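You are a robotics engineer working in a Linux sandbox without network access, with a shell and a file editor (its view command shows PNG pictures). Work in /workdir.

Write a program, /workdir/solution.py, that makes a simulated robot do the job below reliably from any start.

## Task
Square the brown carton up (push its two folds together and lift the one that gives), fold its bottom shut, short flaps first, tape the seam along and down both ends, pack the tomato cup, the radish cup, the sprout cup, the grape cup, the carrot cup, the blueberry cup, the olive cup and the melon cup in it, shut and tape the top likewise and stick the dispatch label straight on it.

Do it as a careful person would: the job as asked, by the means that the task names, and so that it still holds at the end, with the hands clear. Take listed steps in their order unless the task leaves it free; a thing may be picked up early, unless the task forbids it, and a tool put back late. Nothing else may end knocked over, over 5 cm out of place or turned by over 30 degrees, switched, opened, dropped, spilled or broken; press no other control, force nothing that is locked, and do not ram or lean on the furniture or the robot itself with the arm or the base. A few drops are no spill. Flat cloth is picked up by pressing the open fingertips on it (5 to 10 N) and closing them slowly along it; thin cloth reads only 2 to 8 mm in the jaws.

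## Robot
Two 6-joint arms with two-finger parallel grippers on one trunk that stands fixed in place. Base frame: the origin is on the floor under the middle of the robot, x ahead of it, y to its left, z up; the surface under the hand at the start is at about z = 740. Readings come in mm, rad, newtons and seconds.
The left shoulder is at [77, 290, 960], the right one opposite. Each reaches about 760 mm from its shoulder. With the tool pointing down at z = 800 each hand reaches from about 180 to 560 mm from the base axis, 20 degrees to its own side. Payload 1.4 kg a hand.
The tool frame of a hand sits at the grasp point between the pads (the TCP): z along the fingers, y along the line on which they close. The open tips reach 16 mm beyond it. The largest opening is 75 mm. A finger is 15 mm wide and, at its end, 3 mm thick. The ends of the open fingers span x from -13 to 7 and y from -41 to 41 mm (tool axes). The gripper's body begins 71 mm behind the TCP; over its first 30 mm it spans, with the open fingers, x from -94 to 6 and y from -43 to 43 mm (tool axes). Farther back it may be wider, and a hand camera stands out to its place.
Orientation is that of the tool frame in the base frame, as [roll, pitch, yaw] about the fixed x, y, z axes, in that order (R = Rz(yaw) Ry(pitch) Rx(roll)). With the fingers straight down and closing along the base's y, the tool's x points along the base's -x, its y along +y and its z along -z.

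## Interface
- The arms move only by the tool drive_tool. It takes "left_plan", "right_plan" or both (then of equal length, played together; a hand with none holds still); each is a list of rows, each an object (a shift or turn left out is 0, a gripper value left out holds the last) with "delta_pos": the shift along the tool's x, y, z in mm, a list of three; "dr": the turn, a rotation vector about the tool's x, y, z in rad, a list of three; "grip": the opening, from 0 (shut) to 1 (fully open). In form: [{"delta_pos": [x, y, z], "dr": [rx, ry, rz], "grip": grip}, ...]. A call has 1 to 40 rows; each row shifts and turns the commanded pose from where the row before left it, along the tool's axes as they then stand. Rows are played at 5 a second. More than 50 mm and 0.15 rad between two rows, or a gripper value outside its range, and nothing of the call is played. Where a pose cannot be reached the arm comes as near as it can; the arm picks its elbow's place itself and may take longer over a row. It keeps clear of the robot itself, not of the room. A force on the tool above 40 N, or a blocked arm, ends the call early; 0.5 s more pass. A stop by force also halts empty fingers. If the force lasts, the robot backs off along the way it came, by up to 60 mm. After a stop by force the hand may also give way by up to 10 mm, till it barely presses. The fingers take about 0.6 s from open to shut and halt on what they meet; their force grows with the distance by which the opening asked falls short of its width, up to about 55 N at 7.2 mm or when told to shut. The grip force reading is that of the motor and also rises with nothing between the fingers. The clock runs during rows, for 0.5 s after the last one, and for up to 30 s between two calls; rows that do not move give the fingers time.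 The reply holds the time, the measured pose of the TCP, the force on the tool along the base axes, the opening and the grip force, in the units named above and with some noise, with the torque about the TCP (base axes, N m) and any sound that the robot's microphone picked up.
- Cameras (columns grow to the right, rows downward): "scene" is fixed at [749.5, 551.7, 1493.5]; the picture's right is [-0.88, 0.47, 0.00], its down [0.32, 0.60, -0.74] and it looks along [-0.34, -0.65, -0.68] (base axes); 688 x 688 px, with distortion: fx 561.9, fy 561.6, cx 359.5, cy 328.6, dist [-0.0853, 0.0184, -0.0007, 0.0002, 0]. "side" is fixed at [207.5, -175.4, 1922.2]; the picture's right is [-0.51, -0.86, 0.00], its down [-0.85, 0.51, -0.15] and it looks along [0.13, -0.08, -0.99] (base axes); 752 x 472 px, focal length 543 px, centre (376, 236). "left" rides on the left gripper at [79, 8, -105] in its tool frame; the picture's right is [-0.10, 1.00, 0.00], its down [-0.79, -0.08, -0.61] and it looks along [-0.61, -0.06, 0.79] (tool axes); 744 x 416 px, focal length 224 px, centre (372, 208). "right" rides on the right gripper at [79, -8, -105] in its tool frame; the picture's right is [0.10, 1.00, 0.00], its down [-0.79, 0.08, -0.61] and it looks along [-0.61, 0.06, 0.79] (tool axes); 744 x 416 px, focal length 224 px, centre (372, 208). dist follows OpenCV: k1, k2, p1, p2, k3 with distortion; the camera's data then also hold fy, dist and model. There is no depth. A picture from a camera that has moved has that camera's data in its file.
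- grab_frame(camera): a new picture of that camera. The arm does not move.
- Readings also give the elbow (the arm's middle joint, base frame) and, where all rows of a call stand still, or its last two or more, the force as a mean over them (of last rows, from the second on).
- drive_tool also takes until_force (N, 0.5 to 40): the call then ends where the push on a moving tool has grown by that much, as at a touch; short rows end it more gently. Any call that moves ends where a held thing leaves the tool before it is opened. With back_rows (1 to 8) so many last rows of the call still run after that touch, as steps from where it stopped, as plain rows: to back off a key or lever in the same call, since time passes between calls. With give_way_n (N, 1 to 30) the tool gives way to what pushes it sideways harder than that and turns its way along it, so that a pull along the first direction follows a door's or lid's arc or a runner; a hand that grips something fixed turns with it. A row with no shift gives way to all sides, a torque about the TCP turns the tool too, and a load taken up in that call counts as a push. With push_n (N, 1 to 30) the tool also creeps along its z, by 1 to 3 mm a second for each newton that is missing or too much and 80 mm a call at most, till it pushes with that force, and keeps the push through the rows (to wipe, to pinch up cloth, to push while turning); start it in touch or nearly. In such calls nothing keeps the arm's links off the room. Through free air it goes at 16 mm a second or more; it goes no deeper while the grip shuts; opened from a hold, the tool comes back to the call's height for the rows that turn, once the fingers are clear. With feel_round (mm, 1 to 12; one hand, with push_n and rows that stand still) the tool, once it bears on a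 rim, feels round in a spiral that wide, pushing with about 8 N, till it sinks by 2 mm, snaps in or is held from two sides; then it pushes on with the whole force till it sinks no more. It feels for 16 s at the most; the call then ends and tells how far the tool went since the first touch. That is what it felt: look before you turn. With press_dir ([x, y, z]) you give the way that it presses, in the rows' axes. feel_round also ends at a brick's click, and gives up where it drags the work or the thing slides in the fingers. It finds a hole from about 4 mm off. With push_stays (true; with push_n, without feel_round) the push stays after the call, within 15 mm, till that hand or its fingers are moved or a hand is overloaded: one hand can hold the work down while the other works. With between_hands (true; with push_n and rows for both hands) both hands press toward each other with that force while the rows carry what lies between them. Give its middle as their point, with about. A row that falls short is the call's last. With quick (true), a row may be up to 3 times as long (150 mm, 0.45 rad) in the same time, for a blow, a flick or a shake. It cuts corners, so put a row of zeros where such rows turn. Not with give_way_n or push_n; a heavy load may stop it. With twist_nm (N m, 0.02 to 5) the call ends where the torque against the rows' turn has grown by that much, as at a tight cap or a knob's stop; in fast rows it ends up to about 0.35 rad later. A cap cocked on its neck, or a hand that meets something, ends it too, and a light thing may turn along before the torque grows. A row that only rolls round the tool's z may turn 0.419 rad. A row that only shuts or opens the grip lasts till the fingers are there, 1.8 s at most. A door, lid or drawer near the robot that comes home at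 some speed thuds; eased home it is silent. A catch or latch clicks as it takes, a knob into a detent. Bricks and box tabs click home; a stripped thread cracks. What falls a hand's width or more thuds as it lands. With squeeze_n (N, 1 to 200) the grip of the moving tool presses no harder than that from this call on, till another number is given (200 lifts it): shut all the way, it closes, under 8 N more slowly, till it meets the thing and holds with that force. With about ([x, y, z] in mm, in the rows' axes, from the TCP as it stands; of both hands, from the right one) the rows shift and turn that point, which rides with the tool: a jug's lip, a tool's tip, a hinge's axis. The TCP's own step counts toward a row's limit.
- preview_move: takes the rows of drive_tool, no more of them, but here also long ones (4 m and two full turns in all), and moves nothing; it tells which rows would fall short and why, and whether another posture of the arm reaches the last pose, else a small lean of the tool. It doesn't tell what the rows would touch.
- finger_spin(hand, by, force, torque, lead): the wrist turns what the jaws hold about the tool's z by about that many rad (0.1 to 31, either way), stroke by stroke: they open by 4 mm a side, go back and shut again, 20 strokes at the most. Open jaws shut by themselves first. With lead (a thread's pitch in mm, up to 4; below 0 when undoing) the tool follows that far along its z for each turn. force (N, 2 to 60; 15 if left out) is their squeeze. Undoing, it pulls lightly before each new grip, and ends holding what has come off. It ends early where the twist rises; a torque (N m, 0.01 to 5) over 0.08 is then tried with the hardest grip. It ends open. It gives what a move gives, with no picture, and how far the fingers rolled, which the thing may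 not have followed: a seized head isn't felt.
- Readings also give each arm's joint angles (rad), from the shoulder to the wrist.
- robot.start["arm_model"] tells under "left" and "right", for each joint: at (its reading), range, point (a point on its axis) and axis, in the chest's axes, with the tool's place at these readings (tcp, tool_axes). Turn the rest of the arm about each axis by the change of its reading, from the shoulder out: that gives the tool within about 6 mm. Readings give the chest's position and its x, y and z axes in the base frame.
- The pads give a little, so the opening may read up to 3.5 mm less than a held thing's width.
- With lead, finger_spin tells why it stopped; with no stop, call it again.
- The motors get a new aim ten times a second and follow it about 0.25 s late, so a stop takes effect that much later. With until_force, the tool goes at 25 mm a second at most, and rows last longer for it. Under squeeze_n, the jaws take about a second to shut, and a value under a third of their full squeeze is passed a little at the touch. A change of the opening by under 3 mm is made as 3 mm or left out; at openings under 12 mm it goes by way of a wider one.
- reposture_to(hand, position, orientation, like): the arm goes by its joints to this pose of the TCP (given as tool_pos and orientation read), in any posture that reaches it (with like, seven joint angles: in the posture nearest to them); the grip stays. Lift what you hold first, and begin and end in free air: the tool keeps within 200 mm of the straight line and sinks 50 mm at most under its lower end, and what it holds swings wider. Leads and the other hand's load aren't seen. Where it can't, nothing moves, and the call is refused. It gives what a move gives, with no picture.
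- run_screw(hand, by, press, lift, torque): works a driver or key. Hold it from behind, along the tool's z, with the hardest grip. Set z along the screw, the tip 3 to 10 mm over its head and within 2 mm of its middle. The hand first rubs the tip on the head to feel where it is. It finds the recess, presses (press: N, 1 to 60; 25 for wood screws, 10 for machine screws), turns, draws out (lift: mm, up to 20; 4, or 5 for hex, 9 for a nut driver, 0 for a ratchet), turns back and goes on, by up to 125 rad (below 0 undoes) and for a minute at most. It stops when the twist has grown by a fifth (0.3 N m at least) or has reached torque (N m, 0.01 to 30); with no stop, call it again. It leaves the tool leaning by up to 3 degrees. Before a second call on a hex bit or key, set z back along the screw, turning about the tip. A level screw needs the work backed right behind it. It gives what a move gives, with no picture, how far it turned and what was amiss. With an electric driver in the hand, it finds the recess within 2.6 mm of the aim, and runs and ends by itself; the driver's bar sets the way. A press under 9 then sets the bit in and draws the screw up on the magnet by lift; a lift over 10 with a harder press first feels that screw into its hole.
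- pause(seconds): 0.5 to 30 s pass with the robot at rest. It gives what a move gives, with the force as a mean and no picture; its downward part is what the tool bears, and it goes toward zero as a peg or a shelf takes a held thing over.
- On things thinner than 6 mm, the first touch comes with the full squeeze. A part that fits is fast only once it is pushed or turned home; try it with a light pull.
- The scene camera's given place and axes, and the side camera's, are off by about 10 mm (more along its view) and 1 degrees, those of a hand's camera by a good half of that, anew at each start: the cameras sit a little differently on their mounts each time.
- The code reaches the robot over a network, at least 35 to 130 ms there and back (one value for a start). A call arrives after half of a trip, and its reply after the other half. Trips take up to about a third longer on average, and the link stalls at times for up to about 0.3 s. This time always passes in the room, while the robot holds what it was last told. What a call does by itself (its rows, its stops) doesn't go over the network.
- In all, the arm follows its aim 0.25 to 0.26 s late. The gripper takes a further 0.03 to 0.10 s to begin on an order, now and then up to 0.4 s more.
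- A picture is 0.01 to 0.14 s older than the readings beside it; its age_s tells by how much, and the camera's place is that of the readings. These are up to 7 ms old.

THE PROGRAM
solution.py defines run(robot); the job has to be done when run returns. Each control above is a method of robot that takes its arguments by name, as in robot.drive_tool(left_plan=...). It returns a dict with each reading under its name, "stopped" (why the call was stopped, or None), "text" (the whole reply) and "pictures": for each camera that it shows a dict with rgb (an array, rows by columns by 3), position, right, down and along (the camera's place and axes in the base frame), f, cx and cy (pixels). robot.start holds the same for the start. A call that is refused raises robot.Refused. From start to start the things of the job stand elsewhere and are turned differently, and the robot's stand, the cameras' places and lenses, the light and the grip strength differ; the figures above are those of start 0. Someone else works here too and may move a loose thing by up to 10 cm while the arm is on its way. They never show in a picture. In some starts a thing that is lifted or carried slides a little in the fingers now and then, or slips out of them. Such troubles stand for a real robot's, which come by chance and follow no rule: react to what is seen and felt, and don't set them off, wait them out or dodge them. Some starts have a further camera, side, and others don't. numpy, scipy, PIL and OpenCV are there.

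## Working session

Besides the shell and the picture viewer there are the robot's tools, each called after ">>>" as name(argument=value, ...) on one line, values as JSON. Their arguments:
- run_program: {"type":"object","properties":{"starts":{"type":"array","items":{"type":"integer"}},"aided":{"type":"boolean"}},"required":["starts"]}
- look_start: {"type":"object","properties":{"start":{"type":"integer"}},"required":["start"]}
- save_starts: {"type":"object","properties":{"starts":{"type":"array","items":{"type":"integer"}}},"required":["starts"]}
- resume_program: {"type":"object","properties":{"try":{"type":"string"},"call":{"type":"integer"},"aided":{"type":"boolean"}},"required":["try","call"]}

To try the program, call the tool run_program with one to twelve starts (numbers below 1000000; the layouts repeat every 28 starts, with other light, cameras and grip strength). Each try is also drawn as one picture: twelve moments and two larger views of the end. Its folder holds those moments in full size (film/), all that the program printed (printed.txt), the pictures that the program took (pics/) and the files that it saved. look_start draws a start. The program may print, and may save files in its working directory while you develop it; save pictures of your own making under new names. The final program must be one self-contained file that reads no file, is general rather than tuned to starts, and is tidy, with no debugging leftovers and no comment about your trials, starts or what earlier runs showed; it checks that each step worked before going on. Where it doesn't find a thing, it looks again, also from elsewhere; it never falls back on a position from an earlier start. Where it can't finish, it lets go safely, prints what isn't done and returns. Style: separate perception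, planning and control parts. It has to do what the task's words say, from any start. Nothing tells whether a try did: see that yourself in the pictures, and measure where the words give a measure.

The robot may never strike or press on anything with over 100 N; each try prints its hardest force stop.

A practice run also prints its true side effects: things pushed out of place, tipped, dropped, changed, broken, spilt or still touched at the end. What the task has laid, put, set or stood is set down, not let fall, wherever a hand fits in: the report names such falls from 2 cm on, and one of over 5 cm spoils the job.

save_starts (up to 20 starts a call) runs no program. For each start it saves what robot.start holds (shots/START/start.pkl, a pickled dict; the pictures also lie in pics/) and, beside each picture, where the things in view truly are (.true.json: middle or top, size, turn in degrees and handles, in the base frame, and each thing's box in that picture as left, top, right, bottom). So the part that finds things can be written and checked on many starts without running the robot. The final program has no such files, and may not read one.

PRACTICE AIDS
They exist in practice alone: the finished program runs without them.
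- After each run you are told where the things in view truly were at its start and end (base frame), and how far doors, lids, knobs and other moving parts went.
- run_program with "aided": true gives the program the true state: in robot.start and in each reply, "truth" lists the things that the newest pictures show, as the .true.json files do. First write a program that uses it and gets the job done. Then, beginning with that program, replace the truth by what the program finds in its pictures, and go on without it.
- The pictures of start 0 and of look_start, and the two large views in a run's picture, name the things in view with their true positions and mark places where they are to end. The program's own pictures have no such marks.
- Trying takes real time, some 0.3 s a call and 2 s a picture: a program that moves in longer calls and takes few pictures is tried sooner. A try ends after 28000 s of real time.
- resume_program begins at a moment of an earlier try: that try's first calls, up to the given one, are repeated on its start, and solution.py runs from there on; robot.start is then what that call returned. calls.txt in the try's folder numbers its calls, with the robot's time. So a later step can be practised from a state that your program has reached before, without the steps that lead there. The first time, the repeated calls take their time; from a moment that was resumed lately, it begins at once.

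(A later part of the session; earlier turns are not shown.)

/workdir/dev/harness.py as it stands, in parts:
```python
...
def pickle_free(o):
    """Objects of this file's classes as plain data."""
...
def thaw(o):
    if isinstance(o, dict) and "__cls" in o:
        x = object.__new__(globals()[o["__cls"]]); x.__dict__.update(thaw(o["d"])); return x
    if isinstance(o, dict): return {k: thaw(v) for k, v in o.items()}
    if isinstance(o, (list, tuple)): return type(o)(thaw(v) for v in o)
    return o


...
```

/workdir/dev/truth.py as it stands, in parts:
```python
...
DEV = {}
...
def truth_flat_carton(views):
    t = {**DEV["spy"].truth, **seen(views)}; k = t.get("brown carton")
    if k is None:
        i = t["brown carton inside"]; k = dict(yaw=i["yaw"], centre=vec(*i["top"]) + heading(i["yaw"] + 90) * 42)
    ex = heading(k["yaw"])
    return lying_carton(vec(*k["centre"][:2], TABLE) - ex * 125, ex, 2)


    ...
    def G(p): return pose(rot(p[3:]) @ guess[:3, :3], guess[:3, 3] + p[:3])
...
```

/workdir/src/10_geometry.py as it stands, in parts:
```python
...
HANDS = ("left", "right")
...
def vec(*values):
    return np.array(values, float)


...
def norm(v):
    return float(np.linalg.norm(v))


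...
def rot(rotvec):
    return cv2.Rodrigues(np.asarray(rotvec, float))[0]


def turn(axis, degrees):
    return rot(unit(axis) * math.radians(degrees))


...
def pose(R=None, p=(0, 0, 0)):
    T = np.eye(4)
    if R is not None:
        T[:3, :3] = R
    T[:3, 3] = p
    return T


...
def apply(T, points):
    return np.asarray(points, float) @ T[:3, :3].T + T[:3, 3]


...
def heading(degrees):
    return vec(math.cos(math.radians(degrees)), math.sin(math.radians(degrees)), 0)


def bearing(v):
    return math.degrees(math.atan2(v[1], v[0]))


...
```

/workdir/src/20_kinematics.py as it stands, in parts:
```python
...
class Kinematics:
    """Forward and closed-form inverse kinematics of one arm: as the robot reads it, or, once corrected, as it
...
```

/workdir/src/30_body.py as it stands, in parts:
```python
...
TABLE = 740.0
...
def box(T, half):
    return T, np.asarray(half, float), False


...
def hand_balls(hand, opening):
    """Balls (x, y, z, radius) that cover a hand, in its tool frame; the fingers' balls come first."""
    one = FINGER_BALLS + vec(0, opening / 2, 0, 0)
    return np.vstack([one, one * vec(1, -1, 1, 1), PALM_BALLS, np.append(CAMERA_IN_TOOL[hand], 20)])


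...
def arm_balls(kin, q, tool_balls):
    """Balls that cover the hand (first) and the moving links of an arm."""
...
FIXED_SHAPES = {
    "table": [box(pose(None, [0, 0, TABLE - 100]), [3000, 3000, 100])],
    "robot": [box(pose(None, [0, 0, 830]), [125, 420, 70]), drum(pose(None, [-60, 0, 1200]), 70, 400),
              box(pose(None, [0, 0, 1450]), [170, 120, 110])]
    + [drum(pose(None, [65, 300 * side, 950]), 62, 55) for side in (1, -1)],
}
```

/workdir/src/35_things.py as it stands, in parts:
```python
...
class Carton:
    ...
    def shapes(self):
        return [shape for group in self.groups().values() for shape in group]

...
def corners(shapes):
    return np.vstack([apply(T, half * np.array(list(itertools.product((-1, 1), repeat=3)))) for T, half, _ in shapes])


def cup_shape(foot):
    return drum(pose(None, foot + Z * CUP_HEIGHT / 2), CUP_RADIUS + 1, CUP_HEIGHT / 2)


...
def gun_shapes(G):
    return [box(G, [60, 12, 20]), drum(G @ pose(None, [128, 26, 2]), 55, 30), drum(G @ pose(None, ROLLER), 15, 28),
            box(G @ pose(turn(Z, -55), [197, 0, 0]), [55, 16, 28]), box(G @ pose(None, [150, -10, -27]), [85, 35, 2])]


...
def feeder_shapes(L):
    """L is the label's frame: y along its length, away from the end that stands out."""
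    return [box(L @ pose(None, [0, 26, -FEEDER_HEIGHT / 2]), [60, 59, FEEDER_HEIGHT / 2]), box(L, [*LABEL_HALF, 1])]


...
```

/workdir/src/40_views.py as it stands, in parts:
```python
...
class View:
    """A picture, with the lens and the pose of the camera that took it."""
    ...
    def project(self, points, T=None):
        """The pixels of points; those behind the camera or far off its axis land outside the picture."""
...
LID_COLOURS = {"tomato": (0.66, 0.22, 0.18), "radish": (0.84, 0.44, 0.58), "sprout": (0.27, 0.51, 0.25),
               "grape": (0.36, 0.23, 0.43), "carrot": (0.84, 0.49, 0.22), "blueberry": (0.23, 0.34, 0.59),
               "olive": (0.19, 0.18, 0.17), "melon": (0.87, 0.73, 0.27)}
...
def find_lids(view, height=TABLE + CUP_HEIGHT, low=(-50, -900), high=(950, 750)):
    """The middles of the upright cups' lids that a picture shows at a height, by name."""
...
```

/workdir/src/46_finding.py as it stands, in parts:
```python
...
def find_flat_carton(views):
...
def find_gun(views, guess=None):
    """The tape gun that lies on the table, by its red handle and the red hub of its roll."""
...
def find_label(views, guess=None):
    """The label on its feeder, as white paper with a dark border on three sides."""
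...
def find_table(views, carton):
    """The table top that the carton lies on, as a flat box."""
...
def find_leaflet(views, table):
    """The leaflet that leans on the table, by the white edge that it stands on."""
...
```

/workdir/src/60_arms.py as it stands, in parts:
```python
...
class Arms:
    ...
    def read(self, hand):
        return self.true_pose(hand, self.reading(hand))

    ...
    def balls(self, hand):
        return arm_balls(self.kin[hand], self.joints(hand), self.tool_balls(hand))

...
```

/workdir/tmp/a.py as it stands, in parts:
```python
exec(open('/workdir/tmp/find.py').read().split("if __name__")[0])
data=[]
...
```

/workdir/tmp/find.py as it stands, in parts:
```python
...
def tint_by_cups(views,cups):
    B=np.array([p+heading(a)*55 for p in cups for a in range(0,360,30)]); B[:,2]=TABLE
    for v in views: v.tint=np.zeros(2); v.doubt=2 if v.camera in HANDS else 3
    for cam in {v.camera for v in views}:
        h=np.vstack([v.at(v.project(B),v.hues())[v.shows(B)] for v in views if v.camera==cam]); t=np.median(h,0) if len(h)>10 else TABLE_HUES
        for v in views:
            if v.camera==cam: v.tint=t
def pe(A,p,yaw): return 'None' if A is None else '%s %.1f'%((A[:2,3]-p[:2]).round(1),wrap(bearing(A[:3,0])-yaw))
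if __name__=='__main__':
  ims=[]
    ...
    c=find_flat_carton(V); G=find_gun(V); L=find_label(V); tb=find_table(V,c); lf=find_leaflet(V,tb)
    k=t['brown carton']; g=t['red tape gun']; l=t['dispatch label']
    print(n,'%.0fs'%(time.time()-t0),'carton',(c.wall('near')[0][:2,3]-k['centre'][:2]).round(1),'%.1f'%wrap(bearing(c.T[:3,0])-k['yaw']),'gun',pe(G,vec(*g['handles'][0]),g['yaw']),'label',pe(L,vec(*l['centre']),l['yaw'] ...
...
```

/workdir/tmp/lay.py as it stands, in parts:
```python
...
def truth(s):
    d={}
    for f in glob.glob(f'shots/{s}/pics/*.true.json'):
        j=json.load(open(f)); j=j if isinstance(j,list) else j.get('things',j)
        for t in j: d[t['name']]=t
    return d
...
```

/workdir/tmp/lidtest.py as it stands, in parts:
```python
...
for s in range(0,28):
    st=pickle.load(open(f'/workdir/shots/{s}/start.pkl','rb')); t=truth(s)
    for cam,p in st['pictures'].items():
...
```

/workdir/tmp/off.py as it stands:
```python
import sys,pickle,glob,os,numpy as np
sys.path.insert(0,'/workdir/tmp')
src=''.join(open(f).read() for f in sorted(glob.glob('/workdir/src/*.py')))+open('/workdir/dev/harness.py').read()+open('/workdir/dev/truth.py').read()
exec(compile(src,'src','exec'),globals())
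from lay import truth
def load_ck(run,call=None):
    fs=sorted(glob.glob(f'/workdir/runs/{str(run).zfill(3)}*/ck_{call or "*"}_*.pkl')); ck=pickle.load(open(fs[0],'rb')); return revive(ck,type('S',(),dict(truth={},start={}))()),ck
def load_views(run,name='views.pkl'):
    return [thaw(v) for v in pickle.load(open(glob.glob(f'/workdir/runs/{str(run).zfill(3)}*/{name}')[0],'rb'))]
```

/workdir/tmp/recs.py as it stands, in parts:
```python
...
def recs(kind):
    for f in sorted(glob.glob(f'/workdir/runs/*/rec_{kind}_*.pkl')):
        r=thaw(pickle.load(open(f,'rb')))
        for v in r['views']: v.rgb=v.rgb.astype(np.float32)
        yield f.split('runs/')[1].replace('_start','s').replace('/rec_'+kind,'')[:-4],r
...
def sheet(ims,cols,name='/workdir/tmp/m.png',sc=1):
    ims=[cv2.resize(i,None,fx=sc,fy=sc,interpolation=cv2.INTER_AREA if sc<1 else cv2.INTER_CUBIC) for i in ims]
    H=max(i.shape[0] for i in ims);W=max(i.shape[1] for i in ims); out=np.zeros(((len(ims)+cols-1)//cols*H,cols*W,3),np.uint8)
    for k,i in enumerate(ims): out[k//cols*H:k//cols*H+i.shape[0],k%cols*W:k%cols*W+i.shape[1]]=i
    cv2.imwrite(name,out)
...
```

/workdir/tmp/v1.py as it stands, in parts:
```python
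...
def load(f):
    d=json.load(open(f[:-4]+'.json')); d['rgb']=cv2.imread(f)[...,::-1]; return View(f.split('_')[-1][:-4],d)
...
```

```bash
cd /workdir && sed -n '/^ 99 /,/^140 /p' runs/093_start6/trace.txt | cut -c1-190; sed -n '/^class Squaring/,/^def plan_stand_up/p' src/54_carton_moves.py; grep -n "^12[6-9]\|^13[0-3]" runs/093_start6/calls.txt | cut -c1-420
```

```text
 99 186.7 look side rbf=0 lbf=0 lw=2 bbf=0 ([361.0, -87.0, 742.0], -87.0, 0)
100 188.8 pop:1825         L[350  53 849] e[0 1 3] a0 F[-5  4  1] o47.9 
101 195.2 pop:1825         R[ 372 -398  847] e[-2  1  1] a1 F[-2  1  0] o0.0 
102 196.4 pop:1826         L[351  52 782] e[0 0 4] a0 F[-2  1  2] o0.0 R[ 375 -398  781] e[0 0 3] a1 F[0 0 2] o0.0 
103 197.1 pop:1828         L[351  52 779] e[0 0 4] a0 F[0 0 2] o0.0 
104 197.9 pop:1828         R[ 374 -398  778] e[0 0 2] a1 F[1 1 2] o0.0 
105 198.8 pop:1829         L[350  52 759] e[0 0 3] a0 F[-1  0  3] o0.0 R[ 374 -398  759] e[0 0 2] a1 F[-3  2  2] o0.0 
106 200.6 squeeze:1820     L[354  39 761] e[-4 14 -2] a4 F[-4  6  0] o0.0 R[ 372 -385  760] e[  3 -13  -1] a4 F[ 0 -3  0] o0.0 
107 202.9 squeeze:1820     L[350  35 762] e[-19  52 -13] a14 F[-1 15  0] o0.0 R[ 374 -380  766] e[ 15 -45  -9] a13 F[  4 -18  -2] o0.0 
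108 205.7 squeeze:1820     L[352  32 762] e[-28  92 -37] a25 F[-7 33  0] o0.0 R[ 370 -375  771] e[ 22 -77 -25] a23 F[  4 -28  -1] o0.0 
109 207.6 squeeze:1820     L[353  31 763] e[-28  90 -36] a25 F[-6 30  0] o0.0 R[ 368 -373  803] e[ 19 -74 -23] a23 F[  2 -27   3] o0.0 
110 209.4 squeeze:1820     L[355  36 761] e[-11  39 -10] a11 F[-4 13  0] o0.0 R[ 366 -364  842] e[  4 -35  -9] a10 F[  0 -11   2] o0.0 
111 210.8 squeeze:1820     L[354  40 760] e[-10  35  -9] a10 F[5 7 1] o0.0 R[ 367 -338  871] e[  3 -37  -4] a11 F[  3 -15   8] o0.0 
112 212.1 squeeze:1820     L[357  27 774] e[-4 10 -5] a3 F[ 6 -1 -4] o0.0 R[ 365 -280  898] e[ 0 -8 -1] a2 F[ 4 -3  0] o0.0 
113 213.5 squeeze:1820     L[357  29 773] e[-1  6 -4] a2 F[ 5 -1 -4] o0.0 R[ 365 -241  913] e[ 0 -5 -1] a1 F[ 1 -2 -2] o0.0 
114 214.8 squeeze:1820     L[355  37 771] e[-1  4 -4] a2 F[ 4  0 -2] o0.0 R[ 362 -203  919] e[-3 -4  1] a1 F[-4 -3 -2] o0.0 
115 216.4 squeeze:1820     L[354  40 770] e[ 0  3 -3] a2 F[ 4  2 -2] o0.0 R[ 360 -167  913] e[-4 -8  1] a2 F[-3 -3 -1] o0.0 
116 218.3 squeeze:1820     L[351  46 766] e[ 0 -2  2] a0 F[ 1  0 -2] o0.0 R[ 366 -251  911] e[ 0 -4  2] a1 F[ 2 -1  1] o0.0 
117 219.9 squeeze:1820     L[351  46 766] e[ 0 -2  2] a0 F[ 2  0 -1] o0.0 R[ 369 -309  886] e[-1  0  2] a0 F[-5  3  0] o0.0 
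118 221.4 squeeze:1820     L[351  46 766] e[ 0 -2  2] a0 F[1 0 0] o0.0 R[ 373 -354  838] e[1 0 4] a0 F[0 0 3] o0.0 
119 222.9 pop:1834         R[ 374 -404  885] e[-1  0  1] a0 F[-1  1 -3] o0.0 
120 227.3 hand_view:1592   R[ 319 -384 1015] e[-1 -2 -1] a1 F[ 2 -4  0] o0.0 
121 227.3 look right lw=45 lbf=0 ltf=1 fbf=0 ftf=0 ([358.0, -104.0, 742.0], -88.0, 0)
122 227.3 look scene lw=45 lbf=0 ltf=1 fbf=0 ftf=0 ([358.0, -104.0, 742.0], -88.0, 0)
123 227.3 look side lw=45 lbf=0 ltf=1 fbf=0 ftf=0 ([358.0, -104.0, 742.0], -88.0, 0)
124 230.9 bend_past_squa:1846 R[ 358 -375  930] e[0 0 2] a0 F[0 0 1] o74.9 
125 232.5 bend_past_squa:1847 R[ 356 -319  881] e[-1 -2  0] a0 F[ 2 -4 -2] o74.9 
126 233.8 lean_on:1844     R[ 353 -287  887] e[ 0 -2  1] a1 F[ 4 -4 -1] o74.9 
127 235.2 lean_on:1844     R[ 353 -257  903] e[ 1 -3  1] a1 F[ 3 -5  0] o74.9 
128 236.5 lean_on:1844     R[ 357 -223  901] e[ 7 -4  6] a2 F[  1 -12   7] o75.2 
129 237.7 lean_on:1844     R[ 361 -198  904] e[20 -2 16] a7 F[ -2 -23  21] o75.6 
130 239.3 bend_past_squa:1852 L[350  77 807] e[   5 -140 -148] a19 F[ 0 -2  0] o0.0 stopped in row 4 (right hand): the held thing left the tool; the commanded pose 
131 240.6 lean_on:1844     R[ 366 -160  910] e[24  4 26] a9 F[ -5 -14  10] o75.2 
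132 242.4 lean_on:1844     R[ 365 -121  903] e[21  5 30] a8 F[ -5 -17  24] o75.2 
133 243.4 lean_on:1844     R[ 366 -115  905] e[ 22 -17  53] a11 F[-3 -4 11] o74.9 stopped in row 3 (right hand): the force on the tool passed its limit at 48 N (t
135 256.1 bend_past_squa:1857 R[ 355 -292  961] e[-1 -1 -4] a1 F[-3  3 -1] o74.9 
136 259.3 hand_view:1592   L[ 230  105 1133] e[  7 -17  -4] a6 F[ 1  0 -3] o0.0 
137 261.4 hand_view:1592   L[ 317   92 1026] e[-3  2 -1] a1 F[-3  0 -2] o0.0 
138 262.9 hand_view:1592   L[ 224  123 1133] e[ 1  1 -3] a1 F[2 0 2] o0.0 
139 262.9 look left bw=133 bbf=0 rw=46 rbf=0 btf=0 ([363.0, -56.0, 742.0], -86.0, 0)
140 267.0 hand_view:1592   R[ 264 -226 1078] e[ 1  2 -3] a1 F[3 0 2] o74.9 
class Squaring:
    """The hands' poses, and their pushes, that open the flat carton into a tube and bend it past square."""

    def __init__(self, carton, site):
        self.along, self.toward = unit(flat(carton.T[:3, 0])), unit(flat(carton.T[:3, 2]))
        self.fold = flat(carton.T[:3, 3]) + Z * TABLE - self.along * (HALF_LENGTH + HALF_WIDTH * cosd(carton.skew))
        self.slide = float(np.clip((site[:3, 3] - self.fold) @ self.along - HALF_LENGTH, 0, 170))

    def tip(self, distance, height, tilt):
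        """Shut fingers with their end at a distance from the left fold; they tilt to point toward the right."""
        R = axes_zx(self.along * sind(tilt) - Z * cosd(tilt), self.toward)
        return tool_at(self.fold + self.along * distance + Z * height, R, TIP)

    def beside_folds(self, height):
        return self.tip(-13, height, 5), self.tip(435, height, -5)

    def pop(self):
        """Both tips and the force between them, while the right fold is pushed in and lifted."""
        return [(self.tip(-3 + inward, 3, 8), self.tip(423 - 1.3 * inward, height, -8), force)
                for inward, height, force in ((0, 3, 5), (6, 10, 15), (6, 15, 28), (6, 45, 28))]

    def rise(self, skew, force):
        """Both tips and their force with the right wall pushed up to this angle."""
        shift = self.slide * np.interp(skew, [30, 45, 90], [0, 0.12, 1]) if force else self.slide
        radius, pressing = 170 if skew < 35 and force else 158, skew < 50 and force
        tilt = np.interp(skew, [30, 45, 60, 75, 90, 105], [8, 10, 20, 25, 35, 40]) if force else 40
        return (self.tip(shift, 3 if pressing else 12, tilt),
                self.tip(shift + 250 + radius * cosd(skew), radius * sind(skew), -15 if force else -12 - skew / 4), force)

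    def finger_on_wall(self, skew, radius, tilt):
        """The open right hand with its lower finger's end on the right wall, and that point."""
        place = self.fold + self.along * (250 + radius * cosd(skew)) + Z * radius * sind(skew)
        R = axes_zx(-self.along * sind(tilt) - Z * cosd(tilt), self.toward) @ turn(Y, -20)
        return tool_at(place, R, TIP - Y * FULL_OPENING / 2 * np.sign(R[2, 1])), place

    def cradle(self, skew):
        """The open right hand astride the upper right edge."""
        tilt = min(45.0, (180 - skew) * 0.45)
        return self.finger_on_wall(skew, 170 - FULL_OPENING * sind(tilt) / sind(skew), tilt)

    def carton(self, skew, shift=0.0):
        return lying_carton(self.fold + self.along * shift, self.along, skew)


def carry_path(carton, goal, count, lift):
    """The carton's poses from where it stands to the goal, clear of the table."""
    path = [carton.but(blend(carton.T, goal, k / count)).set_down().T for k in range(count + 1)]
    return [path[0]] + [shifted(T, Z * lift) for T in path] + [path[-1]]


def flap_grip(carton, along, slant, bend, flip, depth=26.0):
    """In the carton's frame: the pads on both faces of the far flap, the fingers coming over its edge."""
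    R = axes_zy(-Z * cosd(slant) + X * sind(slant), Y * flip)
    return carton.but(np.eye(4)).flap("far", bend) @ pose(R, [along, 0, FLAP - depth])


def plan_stand_up(kin, hand, carton, room, goal):
126:126 233.8 s drive_tool
127:127 235.2 s drive_tool
128:128 236.5 s drive_tool
129:129 237.7 s drive_tool
130:130 239.3 s drive_tool
131:131 240.6 s drive_tool
132:132 242.4 s drive_tool
133:133 243.4 s drive_tool
```

```bash
cd /workdir && sed -n '/^def plan_stand_up/,/^def plan_site/p' src/54_carton_moves.py; cat src/56_tape_moves.py src/76_taping.py src/58_label_moves.py src/78_labelling.py; grep -rho "stopped in row.*" runs/*/printed.txt runs/*/trace.txt | sed 's/[0-9]\+/N/g' | cut -c1-260 | awk '{ if (length($0)>length(m[substr($0,18,45)])) m[substr($0,18,45)]=$0 } END {for (k in m) print m[k]}' | head
```

```text
def plan_stand_up(kin, hand, carton, room, goal):
    """The tool poses by which one hand, holding the lying carton's uppermost flap, stands it up at the goal."""
    body, balls = Room(carton.but(np.eye(4)).groups()), hand_balls(hand, 30)

    def grips(p, flip, path):
        bends = np.interp(np.linspace(0, 1, len(path)), [0.35, 0.85], p[2:]) + carton.upper["far"]
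        return [flap_grip(carton, p[0], p[1], bend, flip) for bend in bends]

    def trouble(p, flip, path=carry_path(carton, goal, 4, 10)):
        local = grips(p, flip, path)
        values = [strain(kin, T @ grip, room, balls)[0] for T, grip in zip(path, local)]
        for T, grip in ((path[0], local[0]), (path[-1], local[-1])):
            gaps = body.gaps(placed(grip, balls))
            gaps[body.names.index("far flap"), FINGERS] = 99
            values += [1 - gaps.min() / 16, strain(kin, backed(T @ grip, 50), room, balls)[0]]
        strained = max(0, abs(p[0]) - 75) / 10 + max(0, abs(p[1]) - 50) / 10 + max(0, np.abs(p[2:]).max() - 15) / 5
        return max(values) + 0.2 * np.mean(values) + abs(p[0]) / 300 + np.abs(p[2:]).sum() / 150 + strained

    seeds = [(along, slant, -10, 10) for along in (-60, 0, 60) for slant in (-45, -25, 0, 25, 45)]
    value, flip, p = min((value, flip, tuple(p)) for flip in (1, -1)
                         for p, value in [minimise(lambda p: trouble(p, flip), seeds, (15, 10, 8, 8), rounds=12)])
    path = carry_path(carton, goal, 6, 10)
    return value, [T @ grip for T, grip in zip(path, grips(np.array(p), flip, path))]


class Touch:
    """A hand's pose on the work: the place where it touches, the way in which it pushes, and its opening."""

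    def __init__(self, T, place, push, opening):
        self.T, self.place, self.push, self.opening = T, place, push, opening

    def pressing(self, kin, force):
        return kin.loaded(self.T, self.push * force, self.place)

    def off(self, distance):
        return shifted(self.T, -self.push * distance)


def end_pinch(C, hand, pivot, way, lean):
    """The shut fingers' end on the hand's own end wall, on a line through the pivot. They lean from the wall's normal
    toward the far side, or by `way` degrees below it."""
    inward = unit(flat(C[:3, 0])) * SIDE[hand]
    aside = cross(Z, inward) * SIDE[hand] * cosd(way) - Z * sind(way)
    place = apply(C, pivot) - inward * (HALF_LENGTH + BOARD)
    R = axes_zx(inward * cosd(lean) + aside * sind(lean), -aside)
    return Touch(tool_at(place, R, TIP), place, inward, 0.0)


def plan_lay_down(kins, carton, room, goal):
    """The touches by which both hands lift the standing carton beside its middle, so that it swings over between
    their tips, and lay it at the goal."""
    last = carton.but(goal).set_down().T
    tilted = [last @ about([0, HALF_WIDTH + BOARD, -HALF_HEIGHT - FLAP], X, angle) for angle in (45, 30, 15, 0)]
    path = [carton.T, shifted(carton.T, Z * 35), shifted(tilted[0], Z * 8), *tilted]

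    def touches(p):
        return [[end_pinch(C, hand, [0, *p[:2]], *p[2 + 2 * k:4 + 2 * k]) for k, hand in enumerate(HANDS)] for C in path]

    def trouble(p):
        stations, values = touches(p), []
        for k, hand in enumerate(HANDS):
            first, top, end = (stations[n][k] for n in (0, 2, -1))
            values.append(max(strain(kins[hand], T, room, hand_balls(hand, 0))[0]
                              for T in (first.off(30), first.T, top.T, end.T, end.off(30))))
        beyond = np.maximum(0, np.abs(p - [-50, 0, 45, 20, 45, 20]) - [12, 24, 90, 5, 90, 5]).sum()
        return max(values) + 0.3 * min(values) + beyond / 4 + (p[0] + p[1]) / 130

    seeds = [(-45, up, left, 23, right, 23) for up in (0, 20) for left in (25, 45, 65) for right in (45, 70)]
    return touches(minimise(trouble, seeds, (5, 8, 10, 2, 10, 2), rounds=16)[0])


# ==================================================== planning: folding the flaps

HOOK_KEYS = np.array([[0, 35, 11, 0, 56, 20], [45, 35, 11, 0, 56, 20], [60, 36, 8, 25, 44, 16], [90, 36, 0, 80, 14, 4],
                      [120, 28, 0, 90, 14, 0], [155, 16, 0, 90, 14, 0]], float)


def hook(carton, hand, angle, off=0.0, radius=63.0):
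    """The pad of the outer finger on the short flap at the hand's own end."""
    lean, tilt, roll, opening, aside = (np.interp(angle, HOOK_KEYS[:, 0], column) for column in HOOK_KEYS.T[1:])
    inward, away = -carton.wall(hand)[0][:3, 1], carton.T[:3, 1]
    fingers = (inward * sind(lean) - Z * cosd(lean)) * cosd(tilt) + away * sind(tilt)
    R = axes_zx(fingers, -away * cosd(roll) - inward * sind(roll))
    F = carton.flap(hand, angle)
    place = apply(F, [-aside, BOARD / 2 + off, radius])
    return Touch(tool_at(place, R, vec(0, SIDE[hand] * opening / 2, 15)), place, -F[:3, 1], opening)


LONG_FLAP_KEYS = {"near": [(0, 16, 3), (8, 16, 8), (20, 15, 10), (35, 12, 9), (50, 8, 8), (65, 2, 8), (78, -4, 8), (90, -6, 10)],
                  "far": [(0, 18, 3), (8, 18, 8), (20, 17, 10), (35, 15, 9), (50, 12, 8), (65, 7, 11), (78, 3, 15), (90, 0, 18)]}


def flat_press(carton, side, angle, slope, up=0.0, along=-65.0, opening=34.0):
    """The back of the left hand's lower finger on a long flap's edge, sloping toward the way of folding."""
    push = -Z * cosd(slope) - carton.wall(side)[0][:3, 1] * sind(slope)
    way = heading(bearing(carton.T[:3, 0]) + 52)
    R = axes_zy(unit(way - push * (way @ push)) * cosd(18) + push * sind(18), -push)
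    place = apply(carton.flap(side, angle), [0, BOARD / 2, FLAP]) + carton.T[:3, 0] * along + Z * up
    return Touch(tool_at(place, R, vec(-13.5, -opening / 2 - 17, -26)), place, push, opening)


def straddle(carton, hand, short, far, slack=0.0):
    """A hand astride the far flap, as two touches: its inner fingertip on the short flap at its own end, and its
    outer finger on the far flap's edge, or `slack` mm off it."""
    along, F = carton.T[:3, 0], carton.flap(hand, short)
    R = turn(along, max(12, far + 4)) @ down(along, bearing(along * SIDE[hand]), 24)[:3, :3]
    tip = apply(F, [0, BOARD / 2, 45]) + carton.T[:3, 1] * (HALF_WIDTH - 34)
    edge = apply(carton.flap("far", far), [0, BOARD / 2, FLAP]) - along * SIDE[hand] * 85
    outward = R[:, 1] * SIDE[hand]
    opening = min(FULL_OPENING, (edge - tip) @ outward - 2 + slack)
    T = tool_at(tip, R, TIP - Y * SIDE[hand] * (opening / 2 + 2))
    return Touch(T, tip, -F[:3, 1], opening), Touch(T, edge, -outward, opening)


def far_hook(carton, angle, off=0.0, opening=44.0):
    """The pad of the right hand's outer finger on the far flap. It pushes from nearly straight above, so that the
    carton does not slide."""
    F, along = carton.flap("far", angle), carton.T[:3, 0]
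    place = apply(F, [0, BOARD / 2 + off, 66]) + along * 80
    R = turn(along, np.interp(angle, [45, 90], [18, 0])) @ down(place, bearing(-along), 18)[:3, :3]
    return Touch(tool_at(place, R, vec(-3, -opening / 2, 15)), place, unit(-F[:3, 1] - 1.5 * Z), opening)


def short_flap_grip(carton, hand):
    """The fingers, from above, round the upright short flap at the hand's own end."""
    F = carton.flap(hand)
    place = apply(F, [0, 0, FLAP - 24]) - carton.T[:3, 1] * 10
    return tool_at(place, down(place, bearing(carton.T[:3, 1]), 10)[:3, :3], vec(-5, 0, 4))


def plan_site(world):


# ======================================================== planning: the tape's way

def tape_touch(carton, grip, face, s, slope, off=0.0):
    """The gun's roller on the carton: `s` mm down the right or left wall, at x = s on the top, or `s` degrees round
    an edge. The gun's handle leads, and rises from the level by `slope` degrees."""
    top, end = HALF_HEIGHT + BOARD / 2, HALF_LENGTH + BOARD
    spot, normal = {"right": (vec(end, 0, top - s), X), "right edge": (vec(end, 0, top), X * cosd(s) + Z * sind(s)),
                    "top": (vec(s, 0, top), Z), "left edge": (vec(-end, 0, top), Z * cosd(s) - X * sind(s)),
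                    "left": (vec(-end, 0, top - s), -X)}[face]
    u, v = X * cosd(slope) - Z * sind(slope), X * sind(slope) + Z * cosd(slope)
    G = carton.T @ tool_at(spot + normal * (ROLLER_RADIUS + off), np.column_stack([u, v, cross(u, v)]), ROLLER)
    return Touch(G @ grip, apply(G, ROLLER), -carton.T[:3, :3] @ normal, None)


def plan_brace(kin, carton, room, others):
    """Where the left hand's shut fingers press on the top, well clear of the other arm's balls."""
    balls = hand_balls("left", 0)

    def brace(p):
        return tool_at(apply(carton.T, [p[3], p[4], HALF_HEIGHT + BOARD]), attitude(*p[:3]), TIP)

    def cost(p):
        value, arm = strain(kin, brace(p), room, balls, FINGER_ENDS, 12)
        crowded = 0 if arm is None else 1 - ball_gap(arm, others) / 60
        return max(value, crowded) + max(0, abs(p[3]) - 105, abs(p[4]) - 70, 42 - abs(p[4])) / 10 + max(0, 65 - p[1]) / 40

    seeds = [(head, pitch, roll, x, y) for head in (-90, -45, 0) for pitch in (60, 85) for roll in (-60, 0, 60)
             for x in (-90, 0) for y in (60, -60)]
    p, value = minimise(cost, seeds, (15, 8, 20, 20, 10), rounds=20)
    return brace(p), value


# ======================================================= control: taping

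class Taping:
    """Lays one strip up the right wall, along the seam and down the left wall, while the left hand holds the carton."""

    def __init__(self, arms, eyes):
        self.arms, self.eyes, self.world = arms, eyes, arms.world
        self.grip, self.bias = TAPING_GRIP, np.zeros(3)

    def aim(self, face, s, slope, force=0.0, off=0.0):
        touch = tape_touch(self.world.carton, self.grip, face, s, slope, off)
        return shifted(touch.pressing(self.arms.kin["right"], force), self.bias)

    def miss(self, face, s, slope, force=0.0, off=0.0):
        """What the roller lacks of a station."""
        roller = apply(self.arms.read("right") @ inv(self.grip), ROLLER)
        return tape_touch(self.world.carton, self.grip, face, s, slope, off).place - roller

    def roll(self, *stations, step=5.0):
        """Takes the roller through the stations, and steers it back to the seam."""
        self.arms.move("right", *[self.aim(*station) for station in stations], step=step, swing=0.06)
        across = self.world.carton.T[:3, 1]
        self.bias += across * np.clip(0.6 * self.miss(*stations[-1]) @ across, -6, 6)

    def start_strip(self):
        self.bias = np.zeros(3)
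        depth, slope = (70, 115) if self.world.carton.T[2, 3] > TABLE + 100 else (65, 107)
        self.arms.travel("right", self.aim("right", depth - 8, slope, 0, 30), pace=0.6)
        self.roll(("right", depth, slope, 0, 12), ("right", depth, slope, 0, 4), step=8)
        self.roll(("right", depth, slope, 6), step=8)
        self.roll(("right", 35, 111, 6))
        self.roll(("right", 3, 115, 6))
        self.roll(("right", -2, 115), step=6)
        self.roll(("right edge", 30, 115, 0, 6), ("top", 135, 115, 0, 8))
        self.roll(("top", 115, 115, 0, 6), ("top", 115, 115, 1))
        self.roll(("top", 113, 115, 8))
        self.roll(("top", 90, 105, 8))
        self.roll(("top", 60, 85, 9))

    def run_along(self):
        arms = self.arms
        lifted = shifted(arms.read("left"), Z * 15)
        arms.move("left", lifted, shifted(lifted, Z * 35 - self.world.carton.T[:3, 0] * 150), step=12)
        arms.travel("left", down(vec(300, 520, 1000), 30), grip=0)
        for station in ((0, 65), (-50, 50), (-90, 35), (-115, 25)):
            self.roll(("top", *station, 9), step=6)

    def brace(self):
        arms, kin = self.arms, self.arms.kin["right"]
        poses = [arms.read("right")] + [self.aim("left", *key) for key in ((0, 25), (68, 25), (68, 45), (68, 62))]
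        others = np.vstack([arm_balls(kin, kin.inverse(T), arms.tool_balls("right")) for T in poses])
        T, value = plan_brace(arms.kin["left"], self.world.carton, Room(self.world.groups()), others)
        arms.travel("left", shifted(T, Z * 25), grip=0)
        arms.move("left", T, arms.kin["left"].loaded(T, -Z * 25, apply(T, TIP)), step=6)

    def end_strip(self):
        self.roll(("top", -118, 25, 9), step=6)
        self.roll(("top", -122, 25, 0, 2), step=6)
        self.roll(("left edge", 45, 25, 0, 5), ("left", 5, 25, 0, 5))
        self.roll(("left", 10, 25, 1), ("left", 10, 25, 6))
        self.roll(("left", 40, 25, 6))
        self.roll(("left", 68, 25, 6))

    def cut(self):
        """Swings the gun off the wall till the tape parts."""
        arms = self.arms
        self.roll(("left", 68, 28, 0, 10), step=8)
        arms.move("left", shifted(arms.read("left"), Z * 25), step=8)
        arms.travel("left", down(vec(300, 520, 1000), 30))
        for off, s, slope in ((50, 66, 55), (85, 64, 75), (110, 62, 86), (135, 55, 95)):
            self.roll(("left", s, slope, 0, off), step=12)
            if "snap" in arms.heard:
                break


# =========================================================== planning: the label

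def label_grip(L, slant, pitch, angle):
    """The pads on the near end of a label, which they have lifted by `angle` about its far end."""
    R = turn(L[:3, 0], -pitch) @ axes_zy(L[:3, 1] * cosd(slant) + L[:3, 0] * sind(slant), Z)
    reach = 2 * LABEL_HALF[1] - 8
    return tool_at(apply(L, [0, LABEL_HALF[1] - reach * cosd(angle), reach * sind(angle)]), R, vec(-5, 0, 8))


def label_spot(carton):
    """Where the leaflet has the label: lengthwise in the middle of one long flap."""
    return carton.T @ pose(turn(Z, 90), [0, 47, HALF_HEIGHT + BOARD / 2])


def plan_label(kin, room, L, spot):
    """The slant at which the hand holds the label, and its pitch at the feeder and on the carton."""
    balls, plans = close_hand("right", 20), []

    def trouble(place, slant, pitch):
        low = label_grip(place, slant, pitch, 5)
        poses = shifted(low, Z * 8 - place[:3, 1] * 35), low, shifted(label_grip(place, slant, pitch, 45), Z * 30)
        return max(strain(kin, T, room, balls, list(range(132)), 10)[0] for T in poses) + abs(pitch - 25) / 60

    for slant in (0, 8, 16, 25):
        (take, first), (lay, last) = (min((trouble(place, slant, pitch), pitch) for pitch in pitches)
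                                      for place, pitches in ((L, (15, 20, 25, 30, 35, 40)), (spot, (25, 30, 35))))
        plans.append((max(take, lay) + slant / 100, slant, first, last))
    return min(plans)[1:]


def wiping(spot, x, y):
    """The left fingers on the label, at so flat an angle that they slide over it."""
    place = apply(spot, [x, y, 0])
    return Touch(tool_at(place, down(place, -35, 48)[:3, :3], vec(2, 0, 16)), place, -Z, 12.0)


# ====================================================== control: labelling

class Labelling:
    """Peels the label off its feeder, lays it on the carton and rubs it down."""

    def __init__(self, arms, eyes):
        self.arms, self.eyes, self.world = arms, eyes, arms.world

    def take(self, L, slant, pitch):
        arms, grip = self.arms, label_grip(L, slant, pitch, 3.5)
        ready = shifted(grip, -L[:3, 1] * 35)
        arms.travel("right", ready, grip=34)
        arms.settle("right", ready)
        arms.move("right", shifted(arms.aim["right"], L[:3, 1] * 35), step=10)
        arms.grip("right", 0, 3, squeeze_n=200)
        arms.move("right", *[label_grip(L, slant, pitch, angle) for angle in (10, 20, 30, 40)],
                  shifted(label_grip(L, slant, pitch, 40), Z * 55), step=6)

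    def lay(self, spot, slant, pitch):
        """The free end touches first. The left hand holds it down while the right one lets go."""
        arms, kin = self.arms, self.arms.kin["left"]
        above, low = label_grip(spot, slant, pitch, pitch + 13), label_grip(spot, slant, pitch, 5)
        arms.load["right"] = Load(np.array([[-5, -10, 65, 42.0]]))
        arms.travel("right", shifted(above, Z * 50), pace=0.7)
        arms.load["right"] = NO_LOAD
        arms.move("right", shifted(above, Z * 8), step=8)
        arms.settle("right", shifted(above, Z * 8), vec(-5, 0, 8))
        bias = arms.aim["right"][:3, 3] - shifted(above, Z * 8)[:3, 3]
        arms.move("right", *[shifted(label_grip(spot, slant, pitch, angle), 0.5 * bias) for angle in np.linspace(pitch + 13, 5, 6)], step=5)
        first = wiping(spot, 0, 35)
        arms.travel("left", first.off(40), grip=first.opening)
        arms.move("left", first.T, *[wiping(spot, 0, y).pressing(kin, 6) for y in (35, 48, 0)], step=8)
        arms.move("right", shifted(low, Z * 4), grip=9)
        arms.move("right", *[shifted(low, Z * up - spot[:3, 1] * back) for back, up in ((12, 4), (35, 9), (40, 45))], step=6)

    def rub_down(self, spot):
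        arms, kin = self.arms, self.arms.kin["left"]
        strokes = [(x, y * way) for x, way in zip((0, 14, 27, -14, -27), itertools.cycle((1, -1))) for y in (48, -48)]
        arms.move("left", *[wiping(spot, x, y).pressing(kin, 7) for x, y in [(0, -48)] + strokes], step=12)
        arms.move("left", wiping(spot, *strokes[-1]).off(60))
stopped in row N (left hand): the arm was blocked (hand on something outside); the command the left wrist leant on something, up to N N | hardest press of base, trunk or arm so far: N N
stopped in row N (left hand): the force on the tool passed its limit at N N (the readings are from after the stop); the commanded pose is now the measured one stops so far: N, the hardest at N N | stopped in row N (left hand): the force on the tool passed its 
stopped in row N (right hand): the force on the tool passed its limit at N N (the readings are from after the stop); the commanded pose is now the measured one right hand out of reach, approached as far as the arm can: row N (row N: joint N at its end (N is at
stopped in row N (right hand): the held thing left the tool; the commanded pose 
```

```bash
cd /workdir && cat > tmp/worlds.py <<'E'
exec(open('/workdir/tmp/find.py').read().split("if __name__")[0])
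from multiprocessing import Pool
def one(s):
    st=pickle.load(open(f'/workdir/shots/{s}/start.pkl','rb')); t=truth(s); cups={m[:-4]:vec(*k['centre'][:2],TABLE) for m,k in t.items() if m.endswith(' cup')}
    kin={h:Kinematics(st,h) for h in HANDS}; balls=np.vstack([arm_balls(kin[h],kin[h].q0,hand_balls(h,75)) for h in HANDS]); V=[]
    for cam,p in st['pictures'].items():
        v=View(cam,p); v.robot=balls[np.linalg.norm(balls[:,:3]-v.eye,axis=1)>50]; L={n:p for n,p in find_lids(v).items() if n in cups}
        if len(L)>=2:
            px=v.project(np.array(list(L.values()))); P=np.array([cups[n]+Z*60 for n in L]); T0=v.T; sp=vec(2,2,2,10,10,14)
            f=lambda x:T0@pose(rot(np.radians(x[:3])),x[3:])
            v.T=f(least_squares(lambda x:np.r_[(v.project(P,f(x))-px).ravel()/0.5,x/sp],np.zeros(6),loss='soft_l1').x)
        if len(L)>=2 or cam not in HANDS: V.append(v)
    tint_by_cups(V,list(cups.values()))
    for v in V: v.doubt=5
    c=find_flat_carton(V); G=find_gun(V); L=find_label(V); DEV['spy']=type('S',(),dict(truth=t))(); ct=truth_flat_carton([]); tb=find_table(V,ct); lf=find_leaflet(V,tb); l=t.get('dispatch label')
    msg='%d %s c %s g %s l %s t %s %.0f %s lf %s'%(s,''.join(v.camera[:2] for v in V),c and pe(c.T,ct.T[:3,3],bearing(ct.T[:3,0])),None if G is None else '%s %.0f'%(apply(G,[93.2,17.5,0])[:2].round(),bearing(G[:3,0])),l and pe(L,vec(*l['centre']),l['yaw']),apply(tb[0],[-tb[1][0],0,0])[:2].round(),bearing(tb[0][:3,0]),tb[1][:2].round(),lf and lf[0][0][:2,3].round())
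    return msg,dict(cups=cups,carton=pickle_free(ct),gun=G,label=pose(turn(Z,l['yaw']),l['centre']) if l else L,table=tb,leaflet=lf)
if __name__=='__main__':
    out=Pool(2).map(one,range(28))
    for m,w in out: print(m.replace('. ',' ').replace('.]',']').replace('  ',' '))
    pickle.dump([w for m,w in out],open('/workdir/tmp/worlds.pkl','wb'))
E
OMP_NUM_THREADS=1 python3 tmp/worlds.py
```

```text
0 scrilesi c [-0.4 -0.8] 0.2 g [ 403 -444] 10 l [-0.6 -0.5] 0.2 t [ 191 -117] -0 [318 599] lf [ 771 -120]
1 scrilesi c [0.9 0.5] -0.3 g [ 354 -442] 10 l [0.9 0.3] -0.1 t [ 178 -118] -0 [327 605] lf [ 719 -121]
2 scrilesi c [-0.1 -0.3] -0.6 g [ 353 -391] 9 l [-2.9 -0.4] -0.1 t [152 -70] -0 [344 601] lf [691 -88]
3 sclesi c [2.4 0.3] -0.1 g [634 81] 55 l [ 0.1 -0.7] -0.0 t [257 170] 44 [337 604] lf [666 563]
4 sclesi c [ 1.5 -1.3] 0.3 g [ 455 -444] 11 l [ 0.6 -0 ] 0.8 t [ 237 -118] 0 [352 611] lf [ 819 -148]
5 scrilesi c [2.5 0.1] 0.1 g [ 359 -438] 10 l [ 0.4 -0 ] -0.4 t [ 165 -115] -0 [334 602] lf [ 707 -161]
6 scrilesi c [5 3] -0.5 g [ 452 -489] 10 l [-1.3 1.9] -0.3 t [ 235 -169] -0 [348 606] lf [ 811 -236]
7 scrilesi c [5.4 0.7] 0.3 g [ 457 -340] 10 l [1.8 0.4] 0.4 t [237 24] 1 [347 648] lf [823 -51]
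8 sclesi c [ 4.7 -0.9] 0.4 g [ 405 -343] 10 l [ 0.3 -0 ] 0.4 t [206 -17] 0 [339 604] lf [767 -19]
9 scsi c [ 1.2 -1 ] 0.2 g [ 454 -342] 10 l [ 0.2 -1.5] -0.7 t [240 -20] -0 [350 601] lf [823 -56]
10 scrilesi c [ 3.6 -0.3] -0.1 g [ 506 -340] 10 l None t [284 -18] 0 [353 602] lf [871 -20]
11 scrisi c [ 3.1 -0.2] -0.0 g [ 455 -341] 9 l [-1  2.5] -0.2 t [239 -17] -0 [350 599] lf [819 -24]
12 scrisi c [3.6 0.5] 0.1 g [ 455 -391] 9 l [-0.5 0.3] -0.3 t [244 -68] 0 [310 600] lf [791 -76]
13 scrilesi c [ 2.2 -0 ] 0.1 g [ 355 -340] 10 l [0.4 0.9] 0.0 t [178 -22] 0 [328 601] lf [719 -20]
14 sclesi c [ 2.8 -1.7] -0.6 g [ 454 -491] 11 l [1.2 0.8] -1.4 t [ 237 -165] -0 [348 599] lf [ 819 -220]
15 scrilesi c [ 0.5 -0.4] 0.2 g [ 354 -343] 10 l [ 0.8 -0.4] -0.0 t [152 -20] -0 [341 601] lf [719 -20]
16 scrilesi c [ 3.4 -0.6] -0.2 g [ 354 -442] 10 l [0 0.3] -0.1 t [ 159 -123] 0 [309 604] lf [ 719 -119]
17 scrilesi c [ 2.8 -0.7] 0.2 g [ 355 -392] 10 l [0.8 0.8] -0.3 t [160 -61] -1 [326 600] lf [719 -69]
18 scrilesi c [ 1.5 -0.4] -0.4 g [ 506 -342] 10 l [0.8 0.2] -0.4 t [290 -22] 0 [351 600] lf [851 26]
19 scrisi c [3.2 0.5] -0.0 g [ 506 -489] 10 l [0.4 1.2] -0.0 t [ 288 -171] 0 [347 605] lf [ 871 -168]
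20 sclesi c [ 4 -0.2] -0.2 g [ 406 -340] 10 l [0.1 1.2] -0.2 t [192 -14] 0 [347 607] lf [747 -36]
21 sclesi c [ 2.8 -1.7] -0.1 g [ 457 -340] 10 l [-0.7 2.1] -0.3 t [237 14] 0 [348 635] lf [819 -20]
22 scrilesi c [ 1.3 -0.8] 0.0 g [ 455 -343] 10 l [ 0.7 -1.2] -0.0 t [241 -19] -0 [351 600] lf [711 33]
23 scrilesi c [0.9 0.8] -0.6 g [ 355 -441] 10 l [1.2 0.2] -0.3 t [ 155 -119] -0 [341 606] lf [ 665 -222]
24 scrilesi c [ 3.8 -0.2] -0.3 g [ 455 -341] 10 l [-568.6 943.1] -93.8 t [238 -18] 0 [347 603] lf [815 -36]
25 scrilesi c [ 2.1 -0.9] 0.2 g [ 354 -341] 10 l [0.8 0.2] 0.0 t [156 -17] -1 [327 602] lf [719 -21]
26 sclesi c [-0.9 0 ] 0.5 g [ 352 -392] 10 l [ -7.3 -11.3] -2.1 t [146 -82] 1 [285 608] lf [703  4]
27 scrilesi c [ 2.4 -0.6] -0.0 g [ 505 -342] 10 l [ 0.1 -0.2] -0.0 t [284 -21] 0 [354 600] lf [867 -20]
```

```bash
cd /workdir && cat > tmp/chart.py <<'E'
def chart(w,title='',extra=(),sc=0.21):
    im=np.full((int(1000*sc),int(1700*sc),3),255,np.uint8); f=lambda p:(np.column_stack([(850-np.atleast_2d(p)[:,1])*sc,(950-np.atleast_2d(p)[:,0])*sc])*16).astype(np.int32)
    def poly(shapes,col,fill=True):
        for s in shapes:
            P=corners([s]) if not s[2] else np.array([s[0][:3,3]+heading(a)*s[1][0] for a in range(0,360,20)]); h=cv2.convexHull(f(P))
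            cv2.fillPoly(im,[h],col,cv2.LINE_AA,4) if fill else cv2.polylines(im,[h],True,col,1,cv2.LINE_AA,4)
    poly([w['table']],(200,225,235)); poly(FIXED_SHAPES['robot'][:1]+FIXED_SHAPES['robot'][3:],(90,90,90),False); poly(w['leaflet'],(170,170,170))
    poly(thaw(w['carton']).shapes(),(90,150,200)); poly(gun_shapes(w['gun'])[:4],(0,0,220)) if w['gun'] is not None else 0
    if w['label'] is not None: poly(feeder_shapes(w['label'])[:1],(40,40,40)); poly(feeder_shapes(w['label'])[1:],(255,255,255))
    for n,p in w['cups'].items(): poly([cup_shape(p)],tuple(int(255*c) for c in LID_COLOURS[n][::-1]))
    poly(extra,(0,150,0),False); cv2.putText(im,title,(3,14),0,0.5,(0,0,0),1); return im
E
cat > tmp/a.py <<'E'
exec(open('/workdir/tmp/recs.py').read()); exec(open('/workdir/tmp/chart.py').read())
W=pickle.load(open('/workdir/tmp/worlds.pkl','rb')); sheet([chart(w,str(s),[box(pose(turn(Z,-90),[400,-80,0]),[125,85,1])]) for s,w in enumerate(W)],4)
print([(s,w['label'] is None) for s,w in enumerate(W) if s in(10,24,26)])
E
python3 tmp/a.py
```

```text
[(10, False), (24, False), (26, False)]
```

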